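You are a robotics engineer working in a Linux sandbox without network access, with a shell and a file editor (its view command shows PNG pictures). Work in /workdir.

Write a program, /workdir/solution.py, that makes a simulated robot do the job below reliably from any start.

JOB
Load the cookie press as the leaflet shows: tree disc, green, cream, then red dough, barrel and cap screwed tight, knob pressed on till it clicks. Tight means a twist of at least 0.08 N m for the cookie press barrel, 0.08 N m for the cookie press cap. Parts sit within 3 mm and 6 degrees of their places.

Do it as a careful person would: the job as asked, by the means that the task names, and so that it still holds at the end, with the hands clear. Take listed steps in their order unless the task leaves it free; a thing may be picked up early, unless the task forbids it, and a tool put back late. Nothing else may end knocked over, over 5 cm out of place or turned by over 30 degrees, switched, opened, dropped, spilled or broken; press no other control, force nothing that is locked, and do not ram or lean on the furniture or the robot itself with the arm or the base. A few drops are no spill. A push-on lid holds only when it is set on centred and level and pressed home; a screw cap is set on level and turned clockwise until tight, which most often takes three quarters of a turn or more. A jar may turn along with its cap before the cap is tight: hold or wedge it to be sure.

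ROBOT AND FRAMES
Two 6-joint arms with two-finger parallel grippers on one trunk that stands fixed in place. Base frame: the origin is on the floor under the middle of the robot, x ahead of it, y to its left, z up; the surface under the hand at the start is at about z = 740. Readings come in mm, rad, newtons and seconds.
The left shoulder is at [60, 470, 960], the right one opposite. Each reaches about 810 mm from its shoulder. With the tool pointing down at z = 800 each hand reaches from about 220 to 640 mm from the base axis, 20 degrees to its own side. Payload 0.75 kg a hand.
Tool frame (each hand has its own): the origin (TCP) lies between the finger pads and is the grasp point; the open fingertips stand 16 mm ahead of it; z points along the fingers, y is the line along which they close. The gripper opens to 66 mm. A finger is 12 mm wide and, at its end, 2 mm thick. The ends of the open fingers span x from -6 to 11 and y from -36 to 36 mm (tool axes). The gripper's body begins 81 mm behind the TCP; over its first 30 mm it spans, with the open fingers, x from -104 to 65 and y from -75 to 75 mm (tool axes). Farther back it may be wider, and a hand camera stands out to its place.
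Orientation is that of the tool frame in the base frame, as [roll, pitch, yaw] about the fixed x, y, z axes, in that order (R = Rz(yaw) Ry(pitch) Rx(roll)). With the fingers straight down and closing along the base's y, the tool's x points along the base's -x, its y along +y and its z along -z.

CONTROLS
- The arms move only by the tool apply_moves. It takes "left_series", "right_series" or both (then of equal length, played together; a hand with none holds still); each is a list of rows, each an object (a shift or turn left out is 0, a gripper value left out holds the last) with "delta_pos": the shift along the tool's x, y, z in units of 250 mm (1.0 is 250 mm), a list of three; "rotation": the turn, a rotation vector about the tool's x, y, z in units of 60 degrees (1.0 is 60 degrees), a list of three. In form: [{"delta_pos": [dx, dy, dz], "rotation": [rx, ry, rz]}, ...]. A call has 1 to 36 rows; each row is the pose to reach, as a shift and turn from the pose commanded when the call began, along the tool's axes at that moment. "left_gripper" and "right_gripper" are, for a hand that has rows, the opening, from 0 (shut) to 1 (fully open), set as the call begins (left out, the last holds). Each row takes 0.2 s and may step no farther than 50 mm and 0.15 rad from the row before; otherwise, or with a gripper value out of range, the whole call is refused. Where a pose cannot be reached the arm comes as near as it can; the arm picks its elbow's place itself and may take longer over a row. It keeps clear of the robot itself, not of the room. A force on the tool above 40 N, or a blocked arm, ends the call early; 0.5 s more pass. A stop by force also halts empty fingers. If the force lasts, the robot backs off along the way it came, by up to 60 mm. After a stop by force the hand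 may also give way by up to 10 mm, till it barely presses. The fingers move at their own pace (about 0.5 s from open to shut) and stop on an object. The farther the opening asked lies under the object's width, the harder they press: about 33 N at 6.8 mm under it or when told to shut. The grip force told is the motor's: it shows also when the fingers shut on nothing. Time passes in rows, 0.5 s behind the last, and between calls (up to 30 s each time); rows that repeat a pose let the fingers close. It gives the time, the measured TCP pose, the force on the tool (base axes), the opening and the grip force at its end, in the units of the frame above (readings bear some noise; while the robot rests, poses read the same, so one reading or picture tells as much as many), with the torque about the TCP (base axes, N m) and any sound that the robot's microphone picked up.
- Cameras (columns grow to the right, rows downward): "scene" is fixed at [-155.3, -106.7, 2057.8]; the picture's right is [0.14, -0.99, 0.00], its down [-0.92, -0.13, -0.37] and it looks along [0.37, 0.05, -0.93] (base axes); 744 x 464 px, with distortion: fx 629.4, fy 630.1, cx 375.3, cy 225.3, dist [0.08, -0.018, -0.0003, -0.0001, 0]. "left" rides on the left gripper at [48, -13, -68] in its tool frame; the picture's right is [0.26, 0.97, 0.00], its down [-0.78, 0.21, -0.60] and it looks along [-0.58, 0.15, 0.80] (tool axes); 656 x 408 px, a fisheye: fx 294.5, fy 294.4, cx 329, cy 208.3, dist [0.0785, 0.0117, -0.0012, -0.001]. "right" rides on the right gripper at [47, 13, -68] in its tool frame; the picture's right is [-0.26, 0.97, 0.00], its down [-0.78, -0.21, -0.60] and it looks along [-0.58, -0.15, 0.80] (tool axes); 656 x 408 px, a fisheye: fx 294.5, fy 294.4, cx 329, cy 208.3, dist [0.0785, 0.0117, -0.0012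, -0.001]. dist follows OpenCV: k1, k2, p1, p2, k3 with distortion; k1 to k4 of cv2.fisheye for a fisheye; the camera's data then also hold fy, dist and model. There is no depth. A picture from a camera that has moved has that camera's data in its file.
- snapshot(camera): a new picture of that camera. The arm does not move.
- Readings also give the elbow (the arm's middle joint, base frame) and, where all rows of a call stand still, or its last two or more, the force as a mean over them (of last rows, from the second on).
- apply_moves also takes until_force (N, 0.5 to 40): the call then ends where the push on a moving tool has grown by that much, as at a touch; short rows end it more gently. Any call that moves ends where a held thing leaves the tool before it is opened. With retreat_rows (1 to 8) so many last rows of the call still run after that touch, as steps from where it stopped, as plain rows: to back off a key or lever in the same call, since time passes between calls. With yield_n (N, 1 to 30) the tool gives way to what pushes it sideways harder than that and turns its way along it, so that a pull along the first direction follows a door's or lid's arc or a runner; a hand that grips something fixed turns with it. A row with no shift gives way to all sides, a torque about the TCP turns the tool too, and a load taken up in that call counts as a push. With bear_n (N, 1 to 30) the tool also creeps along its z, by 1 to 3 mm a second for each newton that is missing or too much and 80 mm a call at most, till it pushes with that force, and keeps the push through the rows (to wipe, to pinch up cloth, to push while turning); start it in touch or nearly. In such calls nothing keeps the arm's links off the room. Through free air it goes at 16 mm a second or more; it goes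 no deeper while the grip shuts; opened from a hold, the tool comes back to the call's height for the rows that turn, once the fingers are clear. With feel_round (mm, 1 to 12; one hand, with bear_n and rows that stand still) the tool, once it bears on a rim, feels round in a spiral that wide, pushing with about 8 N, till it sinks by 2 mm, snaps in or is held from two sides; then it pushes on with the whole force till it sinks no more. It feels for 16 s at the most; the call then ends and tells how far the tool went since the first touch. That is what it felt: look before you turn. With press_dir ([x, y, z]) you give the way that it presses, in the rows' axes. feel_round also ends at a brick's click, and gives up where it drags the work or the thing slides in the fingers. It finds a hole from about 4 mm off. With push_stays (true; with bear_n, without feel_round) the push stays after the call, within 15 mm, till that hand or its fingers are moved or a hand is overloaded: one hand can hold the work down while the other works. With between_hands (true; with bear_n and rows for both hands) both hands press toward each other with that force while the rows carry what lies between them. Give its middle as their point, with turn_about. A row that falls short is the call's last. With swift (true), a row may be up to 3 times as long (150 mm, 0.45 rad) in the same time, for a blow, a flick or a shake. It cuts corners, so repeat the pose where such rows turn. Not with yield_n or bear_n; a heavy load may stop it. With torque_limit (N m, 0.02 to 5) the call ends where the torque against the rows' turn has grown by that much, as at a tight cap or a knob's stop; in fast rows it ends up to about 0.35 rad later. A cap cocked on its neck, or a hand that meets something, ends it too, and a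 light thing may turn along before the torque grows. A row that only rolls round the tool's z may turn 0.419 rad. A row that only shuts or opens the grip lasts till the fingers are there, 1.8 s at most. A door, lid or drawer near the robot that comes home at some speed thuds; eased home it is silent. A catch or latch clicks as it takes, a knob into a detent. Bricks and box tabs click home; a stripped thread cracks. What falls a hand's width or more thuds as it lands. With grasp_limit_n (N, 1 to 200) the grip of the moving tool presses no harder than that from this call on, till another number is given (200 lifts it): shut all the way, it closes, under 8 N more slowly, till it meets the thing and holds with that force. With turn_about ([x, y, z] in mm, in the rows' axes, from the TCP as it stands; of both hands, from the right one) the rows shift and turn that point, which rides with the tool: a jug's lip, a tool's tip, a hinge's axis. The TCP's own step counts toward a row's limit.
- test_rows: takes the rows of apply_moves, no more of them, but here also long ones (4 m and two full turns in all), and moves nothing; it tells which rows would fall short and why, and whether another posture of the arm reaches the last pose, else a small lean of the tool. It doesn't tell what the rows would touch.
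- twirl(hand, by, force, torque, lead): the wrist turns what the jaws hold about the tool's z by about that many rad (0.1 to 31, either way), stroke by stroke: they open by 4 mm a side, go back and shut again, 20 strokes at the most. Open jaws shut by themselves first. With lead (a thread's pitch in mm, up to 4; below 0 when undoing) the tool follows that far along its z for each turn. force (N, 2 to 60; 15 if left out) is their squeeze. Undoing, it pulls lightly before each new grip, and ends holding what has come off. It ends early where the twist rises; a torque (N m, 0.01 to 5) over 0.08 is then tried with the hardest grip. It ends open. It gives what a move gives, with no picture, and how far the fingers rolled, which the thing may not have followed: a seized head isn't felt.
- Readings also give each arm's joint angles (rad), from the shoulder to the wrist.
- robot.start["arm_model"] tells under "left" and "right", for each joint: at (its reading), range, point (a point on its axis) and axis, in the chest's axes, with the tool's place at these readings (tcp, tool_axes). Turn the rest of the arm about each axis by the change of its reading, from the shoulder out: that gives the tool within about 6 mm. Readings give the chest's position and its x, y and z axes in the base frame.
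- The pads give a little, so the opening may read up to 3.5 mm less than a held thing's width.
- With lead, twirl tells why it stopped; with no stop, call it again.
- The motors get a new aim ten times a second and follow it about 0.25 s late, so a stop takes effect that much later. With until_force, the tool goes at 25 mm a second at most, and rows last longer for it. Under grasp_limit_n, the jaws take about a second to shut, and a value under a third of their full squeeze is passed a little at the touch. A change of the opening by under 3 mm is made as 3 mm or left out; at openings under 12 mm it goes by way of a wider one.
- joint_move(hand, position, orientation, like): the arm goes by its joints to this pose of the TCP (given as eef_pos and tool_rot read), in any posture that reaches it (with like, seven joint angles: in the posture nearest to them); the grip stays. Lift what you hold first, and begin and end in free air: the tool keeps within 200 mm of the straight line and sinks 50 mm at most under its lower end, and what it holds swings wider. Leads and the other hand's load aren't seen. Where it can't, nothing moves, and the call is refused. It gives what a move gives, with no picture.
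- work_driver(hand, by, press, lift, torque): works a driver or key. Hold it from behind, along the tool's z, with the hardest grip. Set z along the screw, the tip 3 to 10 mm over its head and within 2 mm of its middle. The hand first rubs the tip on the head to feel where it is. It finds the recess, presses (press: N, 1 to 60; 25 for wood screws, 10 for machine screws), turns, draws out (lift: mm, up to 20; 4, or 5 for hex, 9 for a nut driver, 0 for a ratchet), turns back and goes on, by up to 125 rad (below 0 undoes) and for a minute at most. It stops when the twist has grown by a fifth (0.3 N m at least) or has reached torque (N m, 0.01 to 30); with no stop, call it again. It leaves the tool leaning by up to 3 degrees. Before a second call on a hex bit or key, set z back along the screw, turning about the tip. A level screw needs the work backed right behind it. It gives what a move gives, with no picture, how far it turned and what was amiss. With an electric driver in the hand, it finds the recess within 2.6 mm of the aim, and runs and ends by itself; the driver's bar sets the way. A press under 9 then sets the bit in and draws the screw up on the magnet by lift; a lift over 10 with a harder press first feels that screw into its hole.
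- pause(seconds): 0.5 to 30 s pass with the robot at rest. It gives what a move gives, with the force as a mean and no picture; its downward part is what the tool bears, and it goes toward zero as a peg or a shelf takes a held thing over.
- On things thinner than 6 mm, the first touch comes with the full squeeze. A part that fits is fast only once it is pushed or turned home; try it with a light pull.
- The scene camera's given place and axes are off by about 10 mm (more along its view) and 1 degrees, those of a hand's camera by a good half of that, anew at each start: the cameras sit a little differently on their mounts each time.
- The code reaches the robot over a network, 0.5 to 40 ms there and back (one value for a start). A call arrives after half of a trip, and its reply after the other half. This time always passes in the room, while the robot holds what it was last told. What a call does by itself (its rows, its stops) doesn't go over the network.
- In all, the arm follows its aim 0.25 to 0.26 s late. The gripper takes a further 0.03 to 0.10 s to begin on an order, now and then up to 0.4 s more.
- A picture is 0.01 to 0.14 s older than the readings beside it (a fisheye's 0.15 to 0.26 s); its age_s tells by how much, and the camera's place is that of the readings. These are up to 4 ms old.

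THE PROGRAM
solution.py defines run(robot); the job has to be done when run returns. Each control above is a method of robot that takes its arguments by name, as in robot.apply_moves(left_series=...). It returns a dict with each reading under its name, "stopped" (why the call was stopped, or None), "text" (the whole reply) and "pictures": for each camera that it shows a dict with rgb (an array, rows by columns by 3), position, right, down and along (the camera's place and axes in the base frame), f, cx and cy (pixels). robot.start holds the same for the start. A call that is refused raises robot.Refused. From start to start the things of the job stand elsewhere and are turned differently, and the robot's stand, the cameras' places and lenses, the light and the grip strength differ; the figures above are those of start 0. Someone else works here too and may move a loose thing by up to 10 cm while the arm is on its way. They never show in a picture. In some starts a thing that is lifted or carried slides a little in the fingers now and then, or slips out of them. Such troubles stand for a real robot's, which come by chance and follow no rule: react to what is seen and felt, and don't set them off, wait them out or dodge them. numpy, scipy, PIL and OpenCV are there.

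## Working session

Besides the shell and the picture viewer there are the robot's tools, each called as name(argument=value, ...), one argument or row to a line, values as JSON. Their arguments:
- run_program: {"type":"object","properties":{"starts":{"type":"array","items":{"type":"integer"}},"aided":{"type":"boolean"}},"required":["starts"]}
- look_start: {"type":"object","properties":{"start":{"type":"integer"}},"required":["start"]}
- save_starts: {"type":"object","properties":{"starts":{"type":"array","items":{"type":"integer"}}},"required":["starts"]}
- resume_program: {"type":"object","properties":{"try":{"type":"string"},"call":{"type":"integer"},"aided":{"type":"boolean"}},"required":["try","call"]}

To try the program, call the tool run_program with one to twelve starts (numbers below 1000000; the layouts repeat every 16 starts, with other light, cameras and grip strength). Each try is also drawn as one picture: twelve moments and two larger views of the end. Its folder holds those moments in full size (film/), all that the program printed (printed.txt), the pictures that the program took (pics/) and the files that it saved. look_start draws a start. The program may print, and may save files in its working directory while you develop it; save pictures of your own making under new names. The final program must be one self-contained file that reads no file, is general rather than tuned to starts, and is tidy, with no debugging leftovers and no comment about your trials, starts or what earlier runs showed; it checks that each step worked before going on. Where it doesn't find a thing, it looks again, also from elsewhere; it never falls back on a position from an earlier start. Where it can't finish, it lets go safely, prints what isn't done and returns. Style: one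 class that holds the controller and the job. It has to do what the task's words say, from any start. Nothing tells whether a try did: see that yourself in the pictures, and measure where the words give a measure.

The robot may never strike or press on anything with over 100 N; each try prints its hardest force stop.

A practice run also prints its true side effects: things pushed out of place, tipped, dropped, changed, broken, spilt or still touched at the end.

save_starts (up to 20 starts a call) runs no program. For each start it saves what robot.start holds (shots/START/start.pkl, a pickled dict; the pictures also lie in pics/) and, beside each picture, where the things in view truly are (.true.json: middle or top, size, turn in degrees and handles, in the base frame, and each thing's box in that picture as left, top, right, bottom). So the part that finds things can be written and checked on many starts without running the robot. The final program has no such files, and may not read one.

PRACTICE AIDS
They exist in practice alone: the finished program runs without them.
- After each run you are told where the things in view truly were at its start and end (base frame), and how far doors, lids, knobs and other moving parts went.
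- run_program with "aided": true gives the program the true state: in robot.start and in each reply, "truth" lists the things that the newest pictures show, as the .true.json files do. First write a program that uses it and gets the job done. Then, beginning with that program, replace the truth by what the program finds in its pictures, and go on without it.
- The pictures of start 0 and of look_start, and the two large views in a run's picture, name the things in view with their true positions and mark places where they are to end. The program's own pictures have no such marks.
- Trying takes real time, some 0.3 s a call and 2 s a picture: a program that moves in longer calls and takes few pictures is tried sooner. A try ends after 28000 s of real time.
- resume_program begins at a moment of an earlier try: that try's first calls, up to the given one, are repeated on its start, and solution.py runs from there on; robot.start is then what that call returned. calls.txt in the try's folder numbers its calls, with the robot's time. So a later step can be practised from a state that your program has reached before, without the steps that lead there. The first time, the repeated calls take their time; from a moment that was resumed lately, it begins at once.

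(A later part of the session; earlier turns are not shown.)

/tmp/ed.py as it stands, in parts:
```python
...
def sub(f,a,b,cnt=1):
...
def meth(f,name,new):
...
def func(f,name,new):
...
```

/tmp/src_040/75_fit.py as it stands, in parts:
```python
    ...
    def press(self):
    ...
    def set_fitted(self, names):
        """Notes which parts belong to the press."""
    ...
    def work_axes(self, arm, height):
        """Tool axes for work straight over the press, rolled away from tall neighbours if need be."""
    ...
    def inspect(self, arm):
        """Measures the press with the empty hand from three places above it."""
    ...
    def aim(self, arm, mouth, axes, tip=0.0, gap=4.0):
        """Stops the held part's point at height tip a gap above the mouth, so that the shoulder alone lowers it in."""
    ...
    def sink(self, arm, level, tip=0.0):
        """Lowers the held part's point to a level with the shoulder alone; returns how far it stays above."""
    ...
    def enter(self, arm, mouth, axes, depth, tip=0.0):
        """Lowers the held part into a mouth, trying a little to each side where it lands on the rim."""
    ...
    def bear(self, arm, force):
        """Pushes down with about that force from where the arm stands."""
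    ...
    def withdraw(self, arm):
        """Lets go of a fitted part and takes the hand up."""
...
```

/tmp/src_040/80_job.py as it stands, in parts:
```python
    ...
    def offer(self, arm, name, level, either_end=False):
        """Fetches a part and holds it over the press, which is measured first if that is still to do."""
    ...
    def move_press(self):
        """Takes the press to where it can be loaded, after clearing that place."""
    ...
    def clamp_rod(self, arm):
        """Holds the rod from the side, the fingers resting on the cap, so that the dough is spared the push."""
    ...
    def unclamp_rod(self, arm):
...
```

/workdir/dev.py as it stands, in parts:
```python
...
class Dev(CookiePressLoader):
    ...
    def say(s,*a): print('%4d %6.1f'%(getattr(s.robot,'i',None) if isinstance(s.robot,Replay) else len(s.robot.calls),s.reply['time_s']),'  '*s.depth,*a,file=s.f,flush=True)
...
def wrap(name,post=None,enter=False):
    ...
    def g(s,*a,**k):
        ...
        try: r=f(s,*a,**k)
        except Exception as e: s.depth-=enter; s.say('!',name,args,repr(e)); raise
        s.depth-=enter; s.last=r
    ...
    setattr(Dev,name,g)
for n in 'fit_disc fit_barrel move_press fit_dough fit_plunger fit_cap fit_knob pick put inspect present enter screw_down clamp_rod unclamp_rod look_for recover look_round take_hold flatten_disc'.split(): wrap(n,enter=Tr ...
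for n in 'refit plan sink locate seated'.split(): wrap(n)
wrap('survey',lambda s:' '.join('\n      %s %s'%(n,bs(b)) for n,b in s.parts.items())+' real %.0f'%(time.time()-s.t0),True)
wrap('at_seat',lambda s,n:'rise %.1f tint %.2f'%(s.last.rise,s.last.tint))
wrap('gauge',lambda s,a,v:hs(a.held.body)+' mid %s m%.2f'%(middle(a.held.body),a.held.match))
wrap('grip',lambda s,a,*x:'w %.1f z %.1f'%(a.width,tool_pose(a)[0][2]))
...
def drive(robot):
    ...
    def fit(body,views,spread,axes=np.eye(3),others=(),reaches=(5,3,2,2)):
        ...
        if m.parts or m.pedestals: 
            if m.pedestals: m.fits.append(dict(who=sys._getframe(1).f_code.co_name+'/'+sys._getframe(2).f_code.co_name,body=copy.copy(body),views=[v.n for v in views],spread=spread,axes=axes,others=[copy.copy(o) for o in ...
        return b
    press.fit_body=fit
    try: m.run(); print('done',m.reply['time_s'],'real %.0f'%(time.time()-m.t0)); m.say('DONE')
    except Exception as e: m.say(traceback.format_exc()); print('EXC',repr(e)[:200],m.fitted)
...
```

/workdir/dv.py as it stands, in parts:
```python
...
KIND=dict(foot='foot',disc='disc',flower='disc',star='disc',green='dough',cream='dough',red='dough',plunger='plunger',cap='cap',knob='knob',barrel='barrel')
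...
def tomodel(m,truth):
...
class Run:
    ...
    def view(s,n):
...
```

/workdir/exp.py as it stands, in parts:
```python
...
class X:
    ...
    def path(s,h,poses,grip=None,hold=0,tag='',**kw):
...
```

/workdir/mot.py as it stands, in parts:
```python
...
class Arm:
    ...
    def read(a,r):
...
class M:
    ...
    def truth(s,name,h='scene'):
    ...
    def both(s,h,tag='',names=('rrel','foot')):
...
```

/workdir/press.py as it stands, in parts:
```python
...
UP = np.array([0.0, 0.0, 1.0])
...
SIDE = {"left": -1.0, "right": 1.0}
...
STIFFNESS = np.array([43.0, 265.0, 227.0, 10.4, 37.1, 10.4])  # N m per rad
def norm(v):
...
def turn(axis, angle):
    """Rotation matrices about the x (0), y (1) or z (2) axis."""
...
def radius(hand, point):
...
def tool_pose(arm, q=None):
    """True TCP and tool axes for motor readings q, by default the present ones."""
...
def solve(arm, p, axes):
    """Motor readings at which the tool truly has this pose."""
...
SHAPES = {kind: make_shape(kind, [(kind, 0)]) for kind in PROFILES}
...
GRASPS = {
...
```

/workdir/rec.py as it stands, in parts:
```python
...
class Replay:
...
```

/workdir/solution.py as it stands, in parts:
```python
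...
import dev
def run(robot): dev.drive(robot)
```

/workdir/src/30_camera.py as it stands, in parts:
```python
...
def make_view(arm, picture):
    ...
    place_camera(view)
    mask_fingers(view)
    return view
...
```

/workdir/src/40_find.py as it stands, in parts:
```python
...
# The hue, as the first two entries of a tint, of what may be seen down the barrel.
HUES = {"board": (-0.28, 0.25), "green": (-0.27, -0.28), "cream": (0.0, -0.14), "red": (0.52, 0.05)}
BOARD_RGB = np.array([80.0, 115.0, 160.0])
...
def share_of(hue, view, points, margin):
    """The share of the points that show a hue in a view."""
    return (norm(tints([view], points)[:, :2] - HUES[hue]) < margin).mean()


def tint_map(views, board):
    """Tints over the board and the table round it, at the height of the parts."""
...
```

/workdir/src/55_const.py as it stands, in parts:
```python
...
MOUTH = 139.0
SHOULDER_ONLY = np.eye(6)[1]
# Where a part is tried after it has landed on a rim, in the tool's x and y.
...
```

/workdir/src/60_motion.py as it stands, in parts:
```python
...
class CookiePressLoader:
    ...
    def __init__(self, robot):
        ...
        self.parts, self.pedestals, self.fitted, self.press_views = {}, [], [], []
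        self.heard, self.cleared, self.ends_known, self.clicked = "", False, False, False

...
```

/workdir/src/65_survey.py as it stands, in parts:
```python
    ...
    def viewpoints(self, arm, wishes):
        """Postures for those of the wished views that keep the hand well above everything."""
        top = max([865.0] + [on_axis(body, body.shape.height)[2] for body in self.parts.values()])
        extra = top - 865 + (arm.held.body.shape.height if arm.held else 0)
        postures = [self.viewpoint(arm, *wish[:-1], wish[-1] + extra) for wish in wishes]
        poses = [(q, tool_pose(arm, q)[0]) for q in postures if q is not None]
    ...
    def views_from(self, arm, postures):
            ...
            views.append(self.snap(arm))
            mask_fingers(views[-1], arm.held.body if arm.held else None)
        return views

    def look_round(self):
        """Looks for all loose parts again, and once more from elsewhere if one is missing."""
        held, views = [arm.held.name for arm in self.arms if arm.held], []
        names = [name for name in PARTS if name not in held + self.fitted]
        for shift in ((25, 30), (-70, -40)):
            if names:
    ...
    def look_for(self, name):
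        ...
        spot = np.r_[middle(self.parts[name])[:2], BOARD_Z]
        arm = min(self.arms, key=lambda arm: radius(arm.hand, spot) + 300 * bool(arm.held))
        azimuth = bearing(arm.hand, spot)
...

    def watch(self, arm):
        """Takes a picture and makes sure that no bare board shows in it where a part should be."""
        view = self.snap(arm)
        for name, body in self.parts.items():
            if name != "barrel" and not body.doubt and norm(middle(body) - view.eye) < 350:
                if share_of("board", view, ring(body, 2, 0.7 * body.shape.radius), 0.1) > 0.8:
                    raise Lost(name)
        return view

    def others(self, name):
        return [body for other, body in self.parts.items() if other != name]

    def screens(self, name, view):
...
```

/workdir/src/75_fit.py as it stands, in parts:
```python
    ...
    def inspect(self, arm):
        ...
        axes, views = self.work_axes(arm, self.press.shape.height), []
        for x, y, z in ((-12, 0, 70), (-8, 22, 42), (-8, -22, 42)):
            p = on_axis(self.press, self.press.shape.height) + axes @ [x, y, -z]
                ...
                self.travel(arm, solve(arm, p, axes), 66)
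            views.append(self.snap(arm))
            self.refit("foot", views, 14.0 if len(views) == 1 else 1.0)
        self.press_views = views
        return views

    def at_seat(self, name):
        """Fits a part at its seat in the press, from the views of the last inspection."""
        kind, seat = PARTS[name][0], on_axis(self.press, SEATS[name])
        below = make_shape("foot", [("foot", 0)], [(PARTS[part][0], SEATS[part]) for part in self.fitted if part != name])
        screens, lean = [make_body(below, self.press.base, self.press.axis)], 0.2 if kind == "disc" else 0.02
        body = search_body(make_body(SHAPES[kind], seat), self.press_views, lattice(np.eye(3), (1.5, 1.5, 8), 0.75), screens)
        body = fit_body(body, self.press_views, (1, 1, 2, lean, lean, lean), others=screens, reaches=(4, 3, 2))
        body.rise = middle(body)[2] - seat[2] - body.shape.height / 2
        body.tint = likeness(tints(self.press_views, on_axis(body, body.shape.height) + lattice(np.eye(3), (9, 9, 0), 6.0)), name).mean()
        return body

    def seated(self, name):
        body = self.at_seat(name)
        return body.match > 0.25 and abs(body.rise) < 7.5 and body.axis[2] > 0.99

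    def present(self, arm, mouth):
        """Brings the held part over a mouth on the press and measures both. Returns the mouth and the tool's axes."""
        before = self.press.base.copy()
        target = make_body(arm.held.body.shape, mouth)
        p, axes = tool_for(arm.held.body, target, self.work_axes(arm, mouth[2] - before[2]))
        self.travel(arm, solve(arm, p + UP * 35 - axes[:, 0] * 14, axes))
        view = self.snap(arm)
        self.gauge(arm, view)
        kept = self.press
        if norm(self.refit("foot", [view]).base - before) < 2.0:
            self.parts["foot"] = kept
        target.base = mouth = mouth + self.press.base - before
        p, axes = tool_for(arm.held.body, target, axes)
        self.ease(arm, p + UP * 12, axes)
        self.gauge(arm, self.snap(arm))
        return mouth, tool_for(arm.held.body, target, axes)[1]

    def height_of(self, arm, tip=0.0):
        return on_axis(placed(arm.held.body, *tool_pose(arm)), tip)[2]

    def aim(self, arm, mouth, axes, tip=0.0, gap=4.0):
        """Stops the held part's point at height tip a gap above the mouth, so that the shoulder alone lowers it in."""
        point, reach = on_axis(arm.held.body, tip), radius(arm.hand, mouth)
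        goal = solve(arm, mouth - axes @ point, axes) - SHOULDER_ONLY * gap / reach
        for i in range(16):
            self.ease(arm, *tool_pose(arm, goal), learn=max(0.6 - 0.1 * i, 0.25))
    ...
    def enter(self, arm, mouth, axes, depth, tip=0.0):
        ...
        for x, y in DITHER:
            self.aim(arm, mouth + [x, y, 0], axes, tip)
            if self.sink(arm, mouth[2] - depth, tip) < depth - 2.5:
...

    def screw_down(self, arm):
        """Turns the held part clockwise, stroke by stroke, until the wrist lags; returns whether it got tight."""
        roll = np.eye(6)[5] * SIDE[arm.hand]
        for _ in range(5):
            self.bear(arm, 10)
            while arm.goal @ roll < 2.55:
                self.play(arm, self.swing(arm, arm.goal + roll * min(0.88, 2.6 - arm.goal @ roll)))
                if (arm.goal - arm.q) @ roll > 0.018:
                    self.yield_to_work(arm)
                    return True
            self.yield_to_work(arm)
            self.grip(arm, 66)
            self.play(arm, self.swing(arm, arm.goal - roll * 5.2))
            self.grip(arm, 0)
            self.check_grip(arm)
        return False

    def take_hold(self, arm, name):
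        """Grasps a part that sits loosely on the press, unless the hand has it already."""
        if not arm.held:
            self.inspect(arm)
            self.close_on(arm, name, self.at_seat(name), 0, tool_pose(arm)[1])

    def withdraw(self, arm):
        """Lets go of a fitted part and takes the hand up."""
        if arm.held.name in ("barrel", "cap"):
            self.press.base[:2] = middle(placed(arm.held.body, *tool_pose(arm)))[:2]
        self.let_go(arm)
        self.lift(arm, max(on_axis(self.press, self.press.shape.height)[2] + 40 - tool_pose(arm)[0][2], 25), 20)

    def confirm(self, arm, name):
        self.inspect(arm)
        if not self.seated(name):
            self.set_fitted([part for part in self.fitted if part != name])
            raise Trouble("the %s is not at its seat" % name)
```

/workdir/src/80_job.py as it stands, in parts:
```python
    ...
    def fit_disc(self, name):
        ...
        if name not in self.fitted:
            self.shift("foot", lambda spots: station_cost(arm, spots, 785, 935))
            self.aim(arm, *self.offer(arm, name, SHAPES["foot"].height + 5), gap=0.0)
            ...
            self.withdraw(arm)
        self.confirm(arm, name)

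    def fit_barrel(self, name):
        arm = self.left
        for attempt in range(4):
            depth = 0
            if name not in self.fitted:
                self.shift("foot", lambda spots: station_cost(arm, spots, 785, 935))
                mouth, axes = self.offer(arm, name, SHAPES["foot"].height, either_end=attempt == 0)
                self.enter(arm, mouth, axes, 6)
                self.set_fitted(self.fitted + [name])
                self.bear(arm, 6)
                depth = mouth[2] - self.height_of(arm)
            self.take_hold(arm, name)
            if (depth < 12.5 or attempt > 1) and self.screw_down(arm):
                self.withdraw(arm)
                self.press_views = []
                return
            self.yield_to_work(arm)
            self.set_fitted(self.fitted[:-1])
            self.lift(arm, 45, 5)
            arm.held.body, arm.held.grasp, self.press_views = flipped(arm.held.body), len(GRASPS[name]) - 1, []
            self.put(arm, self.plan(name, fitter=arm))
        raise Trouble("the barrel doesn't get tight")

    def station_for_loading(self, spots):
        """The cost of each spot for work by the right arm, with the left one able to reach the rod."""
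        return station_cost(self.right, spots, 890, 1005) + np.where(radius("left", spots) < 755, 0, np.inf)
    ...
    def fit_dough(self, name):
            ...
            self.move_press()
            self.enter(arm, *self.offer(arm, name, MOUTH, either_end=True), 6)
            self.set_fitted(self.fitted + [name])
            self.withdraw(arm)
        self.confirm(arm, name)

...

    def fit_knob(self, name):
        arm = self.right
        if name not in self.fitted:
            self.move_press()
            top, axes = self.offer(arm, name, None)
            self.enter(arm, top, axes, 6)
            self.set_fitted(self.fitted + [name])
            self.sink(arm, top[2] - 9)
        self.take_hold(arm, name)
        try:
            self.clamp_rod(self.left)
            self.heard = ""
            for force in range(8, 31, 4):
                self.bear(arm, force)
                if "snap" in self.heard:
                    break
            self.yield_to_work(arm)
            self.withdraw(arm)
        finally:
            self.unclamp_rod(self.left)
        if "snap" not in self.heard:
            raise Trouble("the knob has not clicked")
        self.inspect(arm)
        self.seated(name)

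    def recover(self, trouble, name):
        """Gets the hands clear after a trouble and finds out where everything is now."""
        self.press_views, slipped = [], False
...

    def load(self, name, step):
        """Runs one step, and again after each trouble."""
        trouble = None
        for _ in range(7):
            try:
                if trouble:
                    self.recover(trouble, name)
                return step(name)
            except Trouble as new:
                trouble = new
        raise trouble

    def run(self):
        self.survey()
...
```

```bash
cd /workdir && python3 - <<'E'
import sys; sys.path.insert(0,'/tmp')
from ed import *
sub('40_find.py','''    return (norm(tints([view], points)[:, :2] - HUES[hue]) < margin).mean()''','''    seen = sample(view.free, project(view, points)) > 0
    return (seen & (norm(tints([view], points)[:, :2] - HUES[hue]) < margin)).mean()''')
sub('40_find.py','''HUES = {"board": (-0.28, 0.25), "green"''','''HUES = {"board": (-0.28, 0.25), "disc": (-0.5, -0.35), "green"''')
F='75_fit.py'
sub(F,'''for x, y, z in ((-12, 0, 70), (-8, 22, 42), (-8, -22, 42)):''','''for x, y, z in ((-26, -13 * SIDE[arm.hand], 70), (-8, 22, 42), (-8, -22, 42)):''')
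sub(F,'''            views.append(self.snap(arm))
            self.refit("foot", views, 14.0 if len(views) == 1 else 1.0)
        self.press_views = views
        return views
''','''            views.append(self.watch(arm))
            self.refit("foot", views, 14.0 if len(views) == 1 else 1.0)
        self.press_views = views
''')
meth(F,'at_seat','''
    def at_seat(self, name):
        """Fits a part at its seat in the press, from the views of the last inspection."""
        kind, seat = PARTS[name][0], on_axis(self.press, SEATS[name])
        below = make_shape("foot", [("foot", 0)], [(PARTS[part][0], SEATS[part]) for part in self.fitted if part != name])
        screens, lean = [make_body(below, self.press.base, self.press.axis)], 0.2 if kind == "disc" else 0.02
        body = search_body(make_body(SHAPES[kind], seat), self.press_views, lattice(np.eye(3), (1.5, 1.5, 8), 0.75), screens)
        return fit_body(body, self.press_views, (1, 1, 2, lean, lean, lean), others=screens, reaches=(4, 3, 2))
''')
meth(F,'seated','''
    def seated(self, name):
        """Whether the last inspection shows a part at its seat: a dough by its colour, the others by their edges."""
        if PARTS[name][0] == "dough":
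            top = ring(self.press, SEATS[name] + SHAPES["dough"].height, 3.5)
            return share_of(name, self.press_views[0], top, 0.2) > 0.6 and not self.wedged(name)
        body = self.at_seat(name)
        rise = middle(body)[2] - on_axis(self.press, SEATS[name] + body.shape.height / 2)[2]
        return body.match > 0.7 * sure_match(body.shape) and abs(rise) < (5 if name == "disc" else 10) and body.axis[2] > 0.99

    def wedged(self, name):
        """Whether a dough's colour fills the barrel's mouth, or the disc's shows in the foot."""
        if name == "disc":
            return share_of(name, self.press_views[0], ring(self.press, 20, 17), 0.25) > 0.3
        mouth = ring(self.press, MOUTH + 3, 15)
        return name in HUES and all(share_of(name, view, mouth, 0.14) > 0.85 for view in self.press_views[1:])

    def tamp(self, arm, level):
        """Lowers the fingertips on a wedged part, twice crosswise, pushing it lightly down to a level."""
        for roll in (0.0, 1.5):
            axes = self.work_axes(arm, level) @ turn(2, roll)
            p = on_axis(self.press, level) - axes @ [4, 0, 16]
            self.travel(arm, solve(arm, p + UP * 40, axes), 22)
            for height in range(24, -1, -4):
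                self.play(arm, self.line(arm, p + UP * height) + [solve(arm, p + UP * height, axes)])
                if tool_pose(arm)[0][2] > p[2] + height + 5:
                    break
            self.lift(arm, 40)
''')
meth(F,'present','''
    def present(self, arm, mouth):
        """Brings the held part over a mouth on the press and measures both. Returns the mouth and the tool's axes."""
        kept, shape = self.press, arm.held.body.shape
        target = make_body(shape, mouth)
        p, axes = tool_for(arm.held.body, target, self.work_axes(arm, mouth[2] - kept.base[2]))
        self.travel(arm, solve(arm, p + axes @ [-14, 14, -35], axes))
        views = [self.watch(arm)]
        self.ease(arm, p + axes @ [-16, -8, -30], axes, UP * 5)
        views.append(self.snap(arm))
        self.gauge(arm, views)
        slide = norm(middle(arm.held.body) - middle(grasped(shape, 0)))
        if slide > 10 or abs(arm.held.body.axis[0]) > (0.07 if shape.kind in ("barrel", "cap") else 0.25):
            raise Trouble("the %s has slid in the fingers" % arm.held.name)
        if norm(self.refit("foot", views[-1:]).base - kept.base) < 2.0:
            self.parts["foot"] = kept
        target.base = mouth + self.press.base - kept.base
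        return target.base, tool_for(arm.held.body, target, axes)[1]
''')
sub(F,'self.aim(arm, mouth + [x, y, 0], axes, tip)','self.aim(arm, mouth + axes @ [x, y, 0], axes, tip)')
meth(F,'screw_down','''
    def screw_down(self, arm):
        """Turns the held part clockwise, stroke by stroke, till the wrist lags for good; returns whether it did."""
        roll, lags = np.eye(6)[5] * SIDE[arm.hand], []
        for stroke in range(5):
            if stroke:
                self.grip(arm, 66)
                self.play(arm, self.swing(arm, arm.goal - roll * (2.6 + arm.goal @ roll)))
                self.grip(arm, 0)
                self.check_grip(arm)
            self.bear(arm, 12)
            tight = False
            while arm.goal @ roll < 2.3 and not tight:
                self.play(arm, self.swing(arm, arm.goal + roll * min(0.87, 2.6 - arm.goal @ roll)))
                lags.append((arm.goal - arm.q) @ roll)
                tight = len(lags) > 6 and min(lags[-3:]) * STIFFNESS[5] > TIGHT
            self.yield_to_work(arm)
            if tight:
                break
        return tight

    def foot_follows(self, arm):
        """Lifts the barrel a little and looks whether the foot comes along; if so, both are set down again."""
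        p = tool_pose(arm)[0]
        self.lift(arm, 26, 4)
        self.play(arm, [arm.goal] * 2)
        self.check_grip(arm)
        rise, end = tool_pose(arm)[0][2] - p[2], placed(arm.held.body, *tool_pose(arm)).base
        foot = make_body(SHAPES["foot"], np.r_[end[:2], self.press.base[2] + rise / 2])
        seen = search_body(foot, [self.snap(arm)], lattice(np.eye(3), (8, 8, rise / 2 + 5), 1.0))
        if seen.base[2] < foot.base[2]:
            self.press.base[:2] = seen.base[:2]
            return False
        self.lift(arm, -28, 4)
        self.play(arm, [arm.goal] * 2)
        self.yield_to_work(arm)
        return True
''')
meth(F,'take_hold','''
    def take_hold(self, arm, name):
        """Grasps a part that sits loosely on the press, unless the hand has it already."""
        if not arm.held:
            self.confirm(arm, name)
            self.close_on(arm, name, self.at_seat(name), 0, tool_pose(arm)[1])
''')
meth(F,'confirm','''
    def confirm(self, arm, name):
        """Looks whether a part is at its seat, and helps one along that has stuck on the way."""
        for _ in range(3):
            self.inspect(arm)
            if self.seated(name):
                return
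            if not self.wedged(name):
                break
            self.tamp(arm, SEATS[name] + 3 if name == "disc" else MOUTH)
        self.set_fitted([part for part in self.fitted if part != name])
        raise Trouble("the %s is not at its seat" % name)
''')
sub('55_const.py','SHOULDER_ONLY','TIGHT = 0.16  # N m, twice what is asked\nSHOULDER_ONLY')
F='80_job.py'
meth(F,'fit_barrel','''
    def fit_barrel(self, name):
        """Screws the barrel in. Its ends look alike, so it is turned over if the first one doesn't bite."""
        arm = self.left
        for _ in range(4):
            if name not in self.fitted:
                self.shift("foot", self.station_for_barrel)
                self.enter(arm, *self.offer(arm, name, SHAPES["foot"].height, either_end=not self.ends_known), 6)
                self.set_fitted(self.fitted + [name])
            self.take_hold(arm, name)
            tight, self.press_views = self.screw_down(arm), []
            if self.foot_follows(arm):
                self.withdraw(arm)
                if tight:
                    return
            else:
                self.set_fitted(self.fitted[:-1])
                arm.held.body, arm.held.grasp, self.ends_known = flipped(arm.held.body), len(GRASPS[name]) - 1, True
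                self.put(arm, self.plan(name, fitter=arm))
                self.confirm(arm, "disc")
        raise Trouble("the barrel doesn't get tight")

    def station_for_barrel(self, spots):
        return station_cost(self.left, spots, 785, 935)
''')
sub(F,'self.shift("foot", lambda spots: station_cost(arm, spots, 785, 935))','self.shift("foot", self.station_for_barrel)')
sub(F,'''either_end=True), 6)
            self.set_fitted(self.fitted + [name])
''','''either_end=True), 6)
            self.set_fitted(self.fitted + [name])
            self.lift(arm, on_axis(self.press, MOUTH)[2] + 19 - tool_pose(arm)[0][2], 3)
''')
sub(F,'''        self.inspect(arm)
        if not self.seated(name):
            raise Trouble("the cap is not down on the barrel")
''','''        self.confirm(arm, name)
''')
meth(F,'fit_knob','''
    def fit_knob(self, name):
        arm = self.right
        if name not in self.fitted:
            self.move_press()
            top, axes = self.offer(arm, name, None)
            self.enter(arm, top, axes, 6)
            self.set_fitted(self.fitted + [name])
            self.heard = ""
            self.sink(arm, top[2] - 9)
        if "snap" not in self.heard:
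            self.take_hold(arm, name)
            try:
                self.clamp_rod(self.left)
                for force in range(8, 31, 4):
                    if "snap" not in self.heard:
                        self.bear(arm, force)
                self.yield_to_work(arm)
                self.withdraw(arm)
            finally:
                self.unclamp_rod(self.left)
        if "snap" not in self.heard:
            raise Trouble("the knob has not clicked")
        if arm.held:
            self.withdraw(arm)
        self.confirm(arm, name)
''')
sub('60_motion.py','self.heard, self.cleared, self.ends_known, self.clicked = "", False, False, False','self.heard, self.cleared, self.ends_known = "", False, False')
meth(F,'recover','''
    def free_hands(self):
        """Lets go of what is fitted or lost, takes both hands up and sets down what they still hold."""
        for arm in self.arms:
            if arm.push:
                self.yield_to_work(arm)
            held = arm.held
            if held and (held.name in self.fitted or not self.holds(arm)):
                self.let_go(arm)
                if held.name not in self.fitted:
                    self.parts[held.name].doubt = 100.0
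            height = tool_pose(arm)[0][2]
            if height < 1000:
                self.play(arm, self.line(arm, *tool_pose(arm, self.raised(arm, arm.goal, height + 60)), step=8))
        for arm in self.arms:
            if arm.held:
                self.put(arm, self.plan(arm.held.name, spot_cost=lambda spots: station_cost(arm, spots, 770, 900)))

    def recover(self, trouble, name):
        """Frees the hands after a trouble in a part's step and finds out where everything is now."""
        if isinstance(trouble, Lost):
            self.parts[trouble.name].doubt = 100.0
        self.free_hands()
        body = self.parts.get(name)
        if name not in self.fitted and not self.press.doubt and (not body or norm((middle(body) - self.press.base)[:2]) < 40):
            self.inspect(self.left if name in ("disc", "barrel") else self.right)
            if self.seated(name) or self.wedged(name):
                self.set_fitted(self.fitted + [name])
        self.press_views = []
        doubtful = [part for part, body in self.parts.items() if body.doubt]
        if len(doubtful) == 1:
            self.look_for(doubtful[0])
        else:
            self.look_round()
''')
meth(F,'load','''
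    def load(self, name, step):
        """Runs one step, and again after each trouble."""
        trouble = None
        for _ in range(7):
            try:
                if trouble:
                    self.recover(trouble, name)
                return step(name)
            except (Trouble, self.robot.Refused, ValueError) as new:
                trouble = new
        raise trouble
''')
meth(F,'run','''
    def stand_down(self):
        """Leaves the hands empty and clear of the work."""
        for _ in range(2):
            try:
                self.free_hands()
                for arm in self.arms:
                    self.follow_route(arm, self.park_pose(arm), 66, 2)
                return
            except Exception as error:
                print("Trouble in standing down: %s." % error)

    def run(self):
        steps = {"disc": self.fit_disc, "barrel": self.fit_barrel, "green": self.fit_dough, "cream": self.fit_dough,
                 "red": self.fit_dough, "plunger": self.fit_plunger, "cap": self.fit_cap, "knob": self.fit_knob}
        try:
            self.survey()
            for name in list(steps):
                self.load(name, steps[name])
                del steps[name]
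            print("The cookie press is loaded.")
        except Exception as error:
            print("Stopped, as %s. Not fitted: %s." % (error, ", ".join(steps)))
        self.stand_down()
''')
open('src/90_main.py','w').write('''

def run(robot):
    CookiePressLoader(robot).run()
''')
s=open('dev.py').read()
s=s.replace("take_hold flatten_disc'","take_hold tamp foot_follows free_hands stand_down'").replace("'refit plan sink locate seated'","'refit plan sink locate seated wedged'")
s=s.replace("wrap('at_seat',lambda s,n:'rise %.1f tint %.2f'%(s.last.rise,s.last.tint))","wrap('at_seat',lambda s,n:'rise %.1f'%(s.last.base[2]-s.press.base[2]-SEATS[n]))").replace("arm.held.match","arm.held.body.match").replace("a.held.match","a.held.body.match")
s=s.replace("s.depth-=enter; s.say('!',name,args,repr(e)); raise","s.depth-=enter; s.say('!',name,args,repr(e)[:120] if isinstance(e,Trouble) else traceback.format_exc()); raise")
s=s.replace("try: m.run(); print('done',m.reply['time_s'],'real %.0f'%(time.time()-m.t0)); m.say('DONE')","try: m.run(); print(m.reply['time_s'],'real %.0f'%(time.time()-m.t0)); m.say('DONE')")
s=s.replace("result=make_body(b.shape,b.base,b.axis)","result=make_body(b.shape,b.base,b.axis)")
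open('dev.py','w').write(s)
E
python3 build.py; cat > /tmp/c1.py <<'E'
from dv import *
np.set_printoptions(precision=2)
class M(CookiePressLoader):
    def __init__(s): pass
order=['disc','barrel','green','cream','red','plunger','cap','knob']
for d in ('040_start49','040_start50','040_start52'):
    R=Run('runs/'+d); print(d); k=0
    for f in R.fits:
        if len(f['views'])==3 and f['result'].shape.kind in('press','foot') and 'refit' in f['who'] and k<10:
            V=[R.view(n) for n in f['views']]; P=f['result']; k+=1
            m=M(); m.parts={'foot':make_body(P.shape,P.base,P.axis)}; m.press_views=V
            T=V[0].truth; inn=[n for n in order if n in T and 'foot' in T and norm((np.array(T[n]['centre'])-T['foot']['centre'])[:2])<6]
            h=P.shape.height; last='knob' if h>205 else 'cap' if len(P.shape.rims)>2100 and h>190 else None
            m.fitted=order[:order.index(inn[-1])+1] if inn else []
            nxt=order[len(m.fitted)] if len(m.fitted)<8 else None
            out=[]
            for n in (m.fitted[-1:] + [nxt]):
                if n is None: continue
                s='%s seated %d wedged %d'%(n,m.seated(n),m.wedged(n))
                if PARTS[n][0]=='dough': s+=' hue %s mouth %s'%(np.median(tints(V[:1],ring(P,SEATS[n]+28,3.5)),0)[:2],[round(share_of(n,v,ring(P,MOUTH+3,15),.14),2) for v in V[1:]])
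                else:
                    b=m.at_seat(n); s+=' m%.2f rise %.1f'%(b.match,b.base[2]-P.base[2]-SEATS[n])
                    if n=='disc': s+=' hue %s'%np.median(tints(V[:1],ring(P,20,17)),0)[:2]
                out.append(s)
            print('  ',' | '.join(out))
E
./py /tmp/c1.py | sed 's/np.float64//g'
```

```text
1715 lines
040_start49
   disc seated 1 wedged 0 m0.50 rise 0.3 hue [ 0.24 -0.16]
   disc seated 1 wedged 1 m0.50 rise 1.8 hue [-0.45 -0.23] | barrel seated 0 wedged 0 m0.23 rise -4.5
   barrel seated 1 wedged 0 m0.46 rise -2.7 | green seated 0 wedged 0 hue [-0.18  0.14] mouth [(0.0), (0.0)]
   green seated 1 wedged 0 hue [-0.27 -0.29] mouth [(0.0), (0.06)] | cream seated 0 wedged 0 hue [-0.28 -0.31] mouth [(0.0), (0.0)]
   cream seated 0 wedged 1 hue [ 0.03 -0.17] mouth [(1.0), (1.0)] | red seated 0 wedged 0 hue [ 0.03 -0.17] mouth [(0.0), (0.0)]
   red seated 1 wedged 0 hue [0.54 0.06] mouth [(0.25), (0.31)] | plunger seated 0 wedged 0 m0.19 rise -7.8
   plunger seated 1 wedged 0 m0.74 rise 2.9 | cap seated 0 wedged 0 m0.26 rise -9.2
   cap seated 1 wedged 0 m0.53 rise -6.0 | knob seated 0 wedged 0 m0.14 rise -5.8
   cap seated 1 wedged 0 m0.49 rise -5.1 | knob seated 0 wedged 0 m0.15 rise -6.9
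   knob seated 1 wedged 0 m0.76 rise 2.1
040_start50
   disc seated 0 wedged 0 m0.00 rise -6.8 hue [ 0.29 -0.23]
   disc seated 1 wedged 1 m0.62 rise 1.2 hue [-0.35 -0.17] | barrel seated 0 wedged 0 m0.25 rise 7.3
   barrel seated 1 wedged 0 m0.51 rise -4.2 | green seated 0 wedged 0 hue [-0.2   0.12] mouth [(0.0), (0.0)]
   green seated 1 wedged 0 hue [-0.28 -0.33] mouth [(0.06), (0.12)] | cream seated 0 wedged 0 hue [-0.28 -0.32] mouth [(0.06), (0.06)]
   cream seated 1 wedged 0 hue [-0.   -0.14] mouth [(0.19), (0.25)] | red seated 0 wedged 0 hue [-0.   -0.14] mouth [(0.0), (0.0)]
   red seated 1 wedged 0 hue [0.56 0.04] mouth [(0.31), (0.31)] | plunger seated 0 wedged 0 m0.18 rise -7.6
   plunger seated 1 wedged 0 m0.72 rise 2.1 | cap seated 0 wedged 0 m0.27 rise -6.6
   cap seated 1 wedged 0 m0.47 rise -3.1 | knob seated 0 wedged 0 m0.12 rise -7.7
   knob seated 1 wedged 0 m0.69 rise 0.5
040_start52
   disc seated 0 wedged 0 m0.00 rise -4.5 hue [ 0.27 -0.2 ]
   disc seated 1 wedged 1 m0.62 rise 1.5 hue [-0.38 -0.19] | barrel seated 1 wedged 0 m0.31 rise 3.3
   barrel seated 1 wedged 0 m0.51 rise -2.5 | green seated 0 wedged 0 hue [-0.19  0.18] mouth [(0.0), (0.0)]
   green seated 1 wedged 0 hue [-0.29 -0.31] mouth [(0.0), (0.12)] | cream seated 0 wedged 0 hue [-0.29 -0.32] mouth [(0.0), (0.0)]
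   cream seated 1 wedged 0 hue [-0.02 -0.12] mouth [(0.12), (0.25)] | red seated 0 wedged 0 hue [-0.02 -0.12] mouth [(0.0), (0.0)]
   red seated 1 wedged 0 hue [0.51 0.05] mouth [(0.31), (0.38)] | plunger seated 0 wedged 0 m0.20 rise -7.9
   plunger seated 1 wedged 0 m0.75 rise 2.1 | cap seated 0 wedged 0 m0.26 rise -8.7
   cap seated 1 wedged 0 m0.51 rise -3.2 | knob seated 0 wedged 0 m0.14 rise -4.2
   knob seated 1 wedged 0 m0.77 rise -1.0
```

```bash
cd /workdir && python3 - <<'E'
import sys; sys.path.insert(0,'/tmp')
from ed import *
sub('40_find.py','"disc": (-0.5, -0.35), "green"','"disc": (-0.4, -0.2), "green"')
meth('75_fit.py','seated','''
    def seated(self, name):
        """Whether the last inspection shows a part at its seat: a dough by its colour, the others by their edges."""
        if PARTS[name][0] == "dough":
            top = ring(self.press, SEATS[name] + SHAPES["dough"].height, 3.5)
            return share_of(name, self.press_views[0], top, 0.2) > 0.6 and not self.wedged(name)
        body = self.at_seat(name)
        rise = middle(body)[2] - on_axis(self.press, SEATS[name] + body.shape.height / 2)[2]
        if name == "disc" and (rise > 5 or not self.wedged(name)):
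            return False
        return body.match > 0.37 and abs(rise) < 10 and body.axis[2] > 0.99
''')
sub('75_fit.py','self.wedged(','self.in_mouth(',9); sub('75_fit.py','def wedged(','def in_mouth('); sub('80_job.py','self.wedged(','self.in_mouth(',9)
E
sed -i 's/seated wedged/seated in_mouth/' dev.py; python3 build.py; cat > /tmp/c2.py <<'E'
from dv import *
np.set_printoptions(precision=2)
for s in (48,49,50,52,53,54,55,56):
    R=Run('runs/040_start%d'%s); tm=tomodel(R,R.r.truth); pos=[];neg=[]
    for n in range(27,min(len(R.D['views']),75),2):
        v=R.view(n)
        for k,t in v.truth.items():
            if k=='barrel' or t['tilt']>3 or t['centre'][2]>(801 if k=='plunger' else 765): continue
            b=make_body(SHAPES[KIND[k]],np.r_[tm(t['centre'])[:2],760 if KIND[k]=='disc' else 750])
            if norm(middle(b)-v.eye)>350: continue
            pos.append((share_of('board',v,ring(b,2,.7*b.shape.radius),.1),k,n))
            b.base+=[0,60,0]
            if sample(v.free,project(v,b.base))>0 and on_board(R.board,b.base,20): neg.append(share_of('board',v,ring(b,2,.7*b.shape.radius),.1))
    print(s,len(pos),max(pos),'detected %.2f of %d'%(np.mean(np.array(neg)>.8),len(neg)))
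R=Run('runs/040_start53'); V=[R.view(n) for n in range(41,59)]
for xy in ((534,200),(480,260),(600,150)):
    old=make_body(SHAPES['barrel'],[*xy,750]); old.doubt=100; t=time.time(); b=find_again(old,V,[]); print(xy,b and (b.base,b.match),'%.1fs'%(time.time()-t))
E
./py /tmp/c2.py
```

```text
1717 lines
48 94 (np.float64(1.0), 'disc', 43) detected 0.64 of 39
49 125 (np.float64(1.0), 'disc', 45) detected 0.77 of 65
50 95 (np.float64(0.625), 'disc', 57) detected 0.53 of 38
52 113 (np.float64(0.625), 'knob', 29) detected 0.56 of 68
53 76 (np.float64(0.625), 'knob', 29) detected 0.60 of 35
54 91 (np.float64(0.8125), 'knob', 31) detected 0.40 of 40
55 95 (np.float64(0.5625), 'knob', 37) detected 0.57 of 40
56 72 (np.float64(0.6875), 'knob', 29) detected 0.50 of 20
(534, 200) (array([531.14, 200.16, 750.18]), np.float64(0.435006435033891)) 1.7s
(480, 260) (array([531.02, 200.09, 749.86]), np.float64(0.41432335730197617)) 1.5s
(600, 150) (array([530.92, 200.04, 750.61]), np.float64(0.4192920143630839)) 1.6s
```

```bash
cd /workdir && cat > /tmp/c2.py <<'E'
from dv import *
np.set_printoptions(precision=2)
P=[];N=[]
for s in (48,49,50,52,53,54,55,56):
    R=Run('runs/040_start%d'%s); tm=tomodel(R,R.r.truth)
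    for n in range(27,min(len(R.D['views']),75),2):
        v=R.view(n)
        for k,t in v.truth.items():
            if k=='barrel' or t['tilt']>3 or t['centre'][2]>(801 if k=='plunger' else 765) or (k in('disc','foot') and n>36): continue
            b=make_body(SHAPES[KIND[k]],np.r_[tm(t['centre'])[:2],760 if KIND[k]=='disc' else 750])
            if norm(middle(b)-v.eye)>350: continue
            P.append((k,tints([v],ring(b,2,.7*b.shape.radius))))
            b.base+=[0,60,0]
            if sample(v.free,project(v,b.base))>0 and on_board(R.board,b.base,20): N.append(tints([v],ring(b,2,.7*b.shape.radius)))
pickle.dump((P,N),open('/tmp/w.pkl','wb'))
for d,g in ((.3,4.3),(.35,4.3),(.25,4.4),(.3,4.4),(.35,4.4),(.4,4.3)):
    f=lambda t:((t[:,1]-t[:,0]>d)&(t[:,2]>g)).mean()
    print(d,g,{k:round(float(max(f(t) for kk,t in P if kk==k)),2) for k in set(x[0] for x in P)},'det %.2f'%np.mean([f(t)>.8 for t in N]))
E
./py /tmp/c2.py
```

```text
0.3 4.3 {'flower': 0.0, 'green': 0.0, 'knob': 0.38, 'foot': 0.0, 'red': 0.0, 'cap': 0.0, 'plunger': 0.31, 'cream': 0.0, 'star': 0.0, 'disc': 0.94} det 0.60
0.35 4.3 {'flower': 0.0, 'green': 0.0, 'knob': 0.38, 'foot': 0.0, 'red': 0.0, 'cap': 0.0, 'plunger': 0.19, 'cream': 0.0, 'star': 0.0, 'disc': 0.62} det 0.59
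0.25 4.4 {'flower': 0.0, 'green': 0.0, 'knob': 0.44, 'foot': 0.06, 'red': 0.0, 'cap': 0.0, 'plunger': 0.69, 'cream': 0.0, 'star': 0.0, 'disc': 1.0} det 0.64
0.3 4.4 {'flower': 0.0, 'green': 0.0, 'knob': 0.25, 'foot': 0.0, 'red': 0.0, 'cap': 0.0, 'plunger': 0.31, 'cream': 0.0, 'star': 0.0, 'disc': 0.94} det 0.60
0.35 4.4 {'flower': 0.0, 'green': 0.0, 'knob': 0.25, 'foot': 0.0, 'red': 0.0, 'cap': 0.0, 'plunger': 0.19, 'cream': 0.0, 'star': 0.0, 'disc': 0.62} det 0.58
0.4 4.3 {'flower': 0.0, 'green': 0.0, 'knob': 0.38, 'foot': 0.0, 'red': 0.0, 'cap': 0.0, 'plunger': 0.19, 'cream': 0.0, 'star': 0.0, 'disc': 0.0} det 0.57
```

```bash
cd /workdir && python3 - <<'E'
import sys; sys.path.insert(0,'/tmp')
from ed import *
sub('40_find.py','"board": (-0.28, 0.25), ','')
sub('40_find.py','def tint_map(','''def is_missing(body, view):
    """Whether the view shows bare board where the body should hide it."""
    red, blue, green = tints([view], ring(body, 2, 0.7 * body.shape.radius)).T
    return ((blue > 0.12) & (blue - red > 0.33) & (green > 4.35)).mean() > 0.75


def tint_map(''')
sub('65_survey.py','''            if name != "barrel" and not body.doubt and norm(middle(body) - view.eye) < 350:
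                if share_of("board", view, ring(body, 2, 0.7 * body.shape.radius), 0.1) > 0.8:
                    raise Lost(name)
''','''            clear = body.shape.kind in ("barrel", "press")
            if not clear and not body.doubt and norm(middle(body) - view.eye) < 350 and is_missing(body, view):
                raise Lost(name)
''')
sub('75_fit.py','''        views = [self.watch(arm)]
        self.ease(arm, p + axes @ [-16''','''        views = [self.snap(arm) if shape.kind == "barrel" else self.watch(arm)]
        self.ease(arm, p + axes @ [-16''')
E
cat > /tmp/c3.py <<'E'
import pickle,numpy as np
P,N=pickle.load(open('/tmp/w.pkl','rb'))
f=lambda t:((t[:,1]-t[:,0]>.33)&(t[:,2]>4.35)&(t[:,1]>.12)).mean()
print({k:round(float(max(f(t) for kk,t in P if kk==k)),2) for k in set(x[0] for x in P)},'det %.2f'%np.mean([f(t)>.75 for t in N]))
E
./py /tmp/c3.py
```

```text
{'cream': 0.0, 'green': 0.0, 'flower': 0.0, 'knob': 0.25, 'plunger': 0.19, 'star': 0.0, 'cap': 0.0, 'foot': 0.0, 'red': 0.0, 'disc': 0.0} det 0.58
```

```bash
cd /workdir && python3 - <<'E'
import sys; sys.path.insert(0,'/tmp')
from ed import *
sub('75_fit.py','[self.snap(arm) if shape.kind == "barrel" else self.watch(arm)]','[self.watch(arm)]')
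func('30_camera.py','mask_fingers','''
def mask_fingers(view, bodies=()):
    """Marks the pixels that show the room: not the fingers, the lens's dark rim, or the given bodies."""
    free = np.zeros(view.image.shape[:2], np.uint8)
    cv2.circle(free, tuple(int(v) for v in view.c), 335, 1, -1)
    p, axes = tool_pose(view.arm, view.q)
    covers = [outline(body, view.eye)[0] for body in bodies]
    for hull, sign in itertools.product(FINGER_HULLS, (-1, 1)):
        corners = (np.array(hull) + [0, view.width / 2, 0]) * [1, sign, 1]
        points = corners[:, None, None] + (corners[None] - corners[:, None])[:, :, None] * np.linspace(0, 0.5, 4)[:, None]
        covers.append(points.reshape(-1, 3) @ axes.T + p)
    for points in covers:
        cv2.fillConvexPoly(free, cv2.convexHull(project(view, points).astype(np.int32)), 0)
    view.free = cv2.erode(free, np.ones((7, 7), np.uint8), borderValue=0)
''')
sub('65_survey.py','            mask_fingers(views[-1], arm.held.body if arm.held else None)\n','')
meth('65_survey.py','watch','''
    def watch(self, arm):
        """Takes a picture and makes sure that no bare board shows in it where a part should be."""
        view = self.snap(arm)
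        near = {name: body for name, body in self.parts.items() if norm(middle(body) - view.eye) < 350 and not body.doubt}
        bodies, masked = [*near.values()] + ([placed(arm.held.body, *tool_pose(arm))] if arm.held else []), Record(**vars(view))
        mask_fingers(masked, [body for body in bodies if body.shape.kind in ("barrel", "press")])
        for name, body in near.items():
            if is_missing(body, masked):
                raise Lost(name)
        return view
''')
sub('65_survey.py','''        top = max([865.0] + [on_axis(body, body.shape.height)[2] for body in self.parts.values()])
        extra = top - 865 + (arm.held.body.shape.height if arm.held else 0)
''','''        extra = max([865.0] + [on_axis(body, body.shape.height)[2] for body in self.parts.values()]) - 865
''')
sub('65_survey.py','''        held, views = [arm.held.name for arm in self.arms if arm.held], []
        names = [name for name in PARTS if name not in held + self.fitted]
''','''        names, views = [name for name in PARTS if name not in self.fitted], []
''')
sub('65_survey.py','radius(arm.hand, spot) + 300 * bool(arm.held))','radius(arm.hand, spot))')
E
python3 build.py; cat /tmp/t7.py; ./py /tmp/t7.py 2>&1 | tail -3
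```

```text
1721 lines
import dev,rec,os; os.chdir('/tmp')
m=dev.Dev(rec.Replay('/workdir/runs/037_start33'))
try: m.run()
except rec.Done as e: print('Done',e)
print(open('log.txt').read())
  57  110.5    = plan foot False -> hop(right g20 lean30 -> [340.2 -69.1 750. ] t0.0) 
  57  110.5    > pick foot hop(right g20 lean30 -> [340.2 -69.1 750. ] t0.0)
```

run_program(
  starts=[48,53,55,56],
  aided=true,
)

```text
start 48: the program ran to its end; ended at 1443 s after 708 calls; force stops 0; side effects: none; picture: runs/041_start48/film.png
truly, at the start (base frame, mm): cookie press foot middle [456.0, 66.0, 764.0], turned 44.0 degrees; tree disc middle [284.0, 237.0, 761.0], turned -50.0 degrees; chilled green dough middle [286.0, -287.0, 764.0], turned 69.0 degrees; chilled cream dough middle [223.0, -379.0, 764.0], turned 76.0 degrees; chilled red dough middle [367.0, -135.0, 764.0], turned -33.0 degrees; cookie press plunger middle [502.0, -222.0, 800.0], turned -163.0 degrees; cookie press barrel middle [499.0, 208.0, 772.0], turned 123.0 degrees; cookie press cap middle [447.0, -356.0, 763.0], turned 107.0 degrees; cookie press knob middle [405.0, 321.0, 764.0], turned -21.0 degrees; flower disc middle [285.0, 152.0, 761.0], turned -50.0 degrees; star disc middle [283.0, 322.0, 761.0], turned -50.0 degrees; blue work board middle [356.0, -7.0, 750.0], turned -90.0 degrees; cookie press leaflet middle [685.0, 18.0, 873.0], turned -89.0 degrees
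truly, at the end (base frame, mm): cookie press foot middle [295.0, -38.0, 764.0], turned -69.0 degrees; tree disc middle [294.0, -39.0, 762.0], turned 179.0 degrees; chilled green dough middle [295.0, -40.0, 778.0], turned 137.0 degrees; chilled cream dough middle [223.0, -379.0, 764.0], turned 76.0 degrees; chilled red dough middle [367.0, -135.0, 764.0], turned -33.0 degrees; cookie press plunger middle [502.0, -222.0, 800.0], turned -163.0 degrees; cookie press barrel middle [295.0, -38.0, 827.0], turned 105.0 degrees; cookie press cap middle [447.0, -356.0, 763.0], turned 107.0 degrees; cookie press knob middle [406.0, 321.0, 764.0], turned -21.0 degrees; star disc middle [284.0, 322.0, 761.0], turned -50.0 degrees; flower disc middle [285.0, 152.0, 761.0], turned -50.0 degrees
Stopped, as a move fell short. Not fitted: cream, red, plunger, cap, knob.
1443.4 real 1336

start 53: the program ran to its end; ended at 977 s after 575 calls; force stops 0; side effects: none; picture: runs/041_start53/film.png
truly, at the start (base frame, mm): cookie press foot middle [575.0, 32.0, 764.0], turned -140.0 degrees; tree disc middle [432.0, 208.0, 761.0], turned -52.0 degrees; chilled green dough middle [379.0, -116.0, 764.0], turned 22.0 degrees; chilled cream dough middle [447.0, -387.0, 764.0], turned 101.0 degrees; chilled red dough middle [509.0, -166.0, 764.0], turned -62.0 degrees; cookie press plunger middle [613.0, -213.0, 800.0], turned -110.0 degrees; cookie press barrel middle [576.0, 136.0, 772.0], turned -136.0 degrees; cookie press cap middle [570.0, -290.0, 763.0], turned 92.0 degrees; cookie press knob middle [565.0, 299.0, 764.0], turned -178.0 degrees; flower disc middle [430.0, 123.0, 761.0], turned -52.0 degrees; star disc middle [434.0, 293.0, 761.0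], turned -52.0 degrees; blue work board middle [496.0, -39.0, 750.0], turned -92.0 degrees
truly, at the end (base frame, mm): cookie press foot middle [371.0, -217.0, 764.0], turned -52.0 degrees; chilled green dough middle [370.0, -217.0, 778.0], turned -66.0 degrees; chilled cream dough middle [371.0, -215.0, 806.0], turned 14.0 degrees; chilled red dough middle [370.0, -218.0, 834.0], turned -42.0 degrees; cookie press plunger middle [371.0, -216.0, 898.0], turned -125.0 degrees; cookie press barrel middle [371.0, -217.0, 827.0], turned -67.0 degrees; cookie press cap middle [371.0, -217.0, 890.0], turned -157.0 degrees; cookie press knob middle [371.0, -216.0, 950.0], turned 133.0 degrees; star disc middle [434.0, 293.0, 761.0], turned -52.0 degrees
The cookie press is loaded.
977.3 real 1066

start 55: the program ran to its end; ended at 1027 s after 573 calls; force stops 0; side effects: none; picture: runs/041_start55/film.png
truly, at the start (base frame, mm): cookie press foot middle [343.0, -4.0, 764.0], turned -112.0 degrees; tree disc middle [335.0, 225.0, 761.0], turned -50.0 degrees; chilled green dough middle [386.0, -258.0, 764.0], turned 16.0 degrees; chilled cream dough middle [252.0, -285.0, 764.0], turned 116.0 degrees; chilled red dough middle [326.0, -359.0, 764.0], turned 61.0 degrees; cookie press plunger middle [473.0, -334.0, 800.0], turned 105.0 degrees; cookie press barrel middle [547.0, 265.0, 772.0], turned 58.0 degrees; cookie press cap middle [488.0, -262.0, 763.0], turned -153.0 degrees; cookie press knob middle [497.0, 357.0, 764.0], turned -38.0 degrees; flower disc middle [335.0, 140.0, 761.0], turned -50.0 degrees; star disc middle [334.0, 310.0, 761.0], turned -50.0 degrees; blue work board middle [405.0, -20.0, 750.0], turned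 -90.0 degrees; cookie press leaflet middle [735.0, -72.0, 873.0], turned -83.0 degrees
truly, at the end (base frame, mm): cookie press foot middle [313.0, -90.0, 764.0], turned -149.0 degrees; chilled green dough middle [312.0, -88.0, 778.0], turned -35.0 degrees; chilled cream dough middle [312.0, -89.0, 806.0], turned -17.0 degrees; chilled red dough middle [312.0, -90.0, 834.0], turned 12.0 degrees; cookie press plunger middle [313.0, -90.0, 898.0], turned 60.0 degrees; cookie press barrel middle [313.0, -90.0, 827.0], turned -22.0 degrees; cookie press cap middle [313.0, -90.0, 890.0], turned 155.0 degrees; cookie press knob middle [313.0, -90.0, 950.0], turned 164.0 degrees; star disc middle [334.0, 309.0, 761.0], turned -50.0 degrees; flower disc middle [335.0, 139.0, 761.0], turned -50.0 degrees
The cookie press is loaded.
1027.1 real 1149

start 56: the program ran to its end; ended at 1069 s after 586 calls; force stops 0; side effects: none; picture: runs/041_start56/film.png
truly, at the start (base frame, mm): cookie press foot middle [332.0, -131.0, 764.0], turned -153.0 degrees; tree disc middle [338.0, 148.0, 761.0], turned -50.0 degrees; chilled green dough middle [262.0, -471.0, 764.0], turned -85.0 degrees; chilled cream dough middle [453.0, -469.0, 764.0], turned 166.0 degrees; chilled red dough middle [421.0, -190.0, 764.0], turned 83.0 degrees; cookie press plunger middle [558.0, -182.0, 800.0], turned -22.0 degrees; cookie press barrel middle [568.0, 166.0, 772.0], turned 64.0 degrees; cookie press cap middle [515.0, -274.0, 763.0], turned 47.0 degrees; cookie press knob middle [513.0, 248.0, 764.0], turned -16.0 degrees; flower disc middle [338.0, 63.0, 761.0], turned -50.0 degrees; blue work board middle [409.0, -97.0, 750.0], turned -90.0 degrees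; star disc middle [337.0, 233.0, 761.0], turned -50.0 degrees; cookie press leaflet middle [707.0, -135.0, 873.0], turned -86.0 degrees
truly, at the end (base frame, mm): cookie press foot middle [285.0, -103.0, 764.0], turned 164.0 degrees; tree disc middle [285.0, -102.0, 762.0], turned -16.0 degrees; chilled green dough middle [287.0, -103.0, 778.0], turned -158.0 degrees; chilled cream dough middle [285.0, -102.0, 806.0], turned 95.0 degrees; chilled red dough middle [284.0, -104.0, 834.0], turned 21.0 degrees; cookie press plunger middle [285.0, -104.0, 898.0], turned 94.0 degrees; cookie press barrel middle [285.0, -103.0, 827.0], turned -34.0 degrees; cookie press cap middle [285.0, -103.0, 890.0], turned -20.0 degrees; cookie press knob middle [285.0, -104.0, 950.0], turned 42.0 degrees; star disc middle [337.0, 233.0, 761.0], turned -50.0 degrees
The cookie press is loaded.
1068.7 real 1179
```

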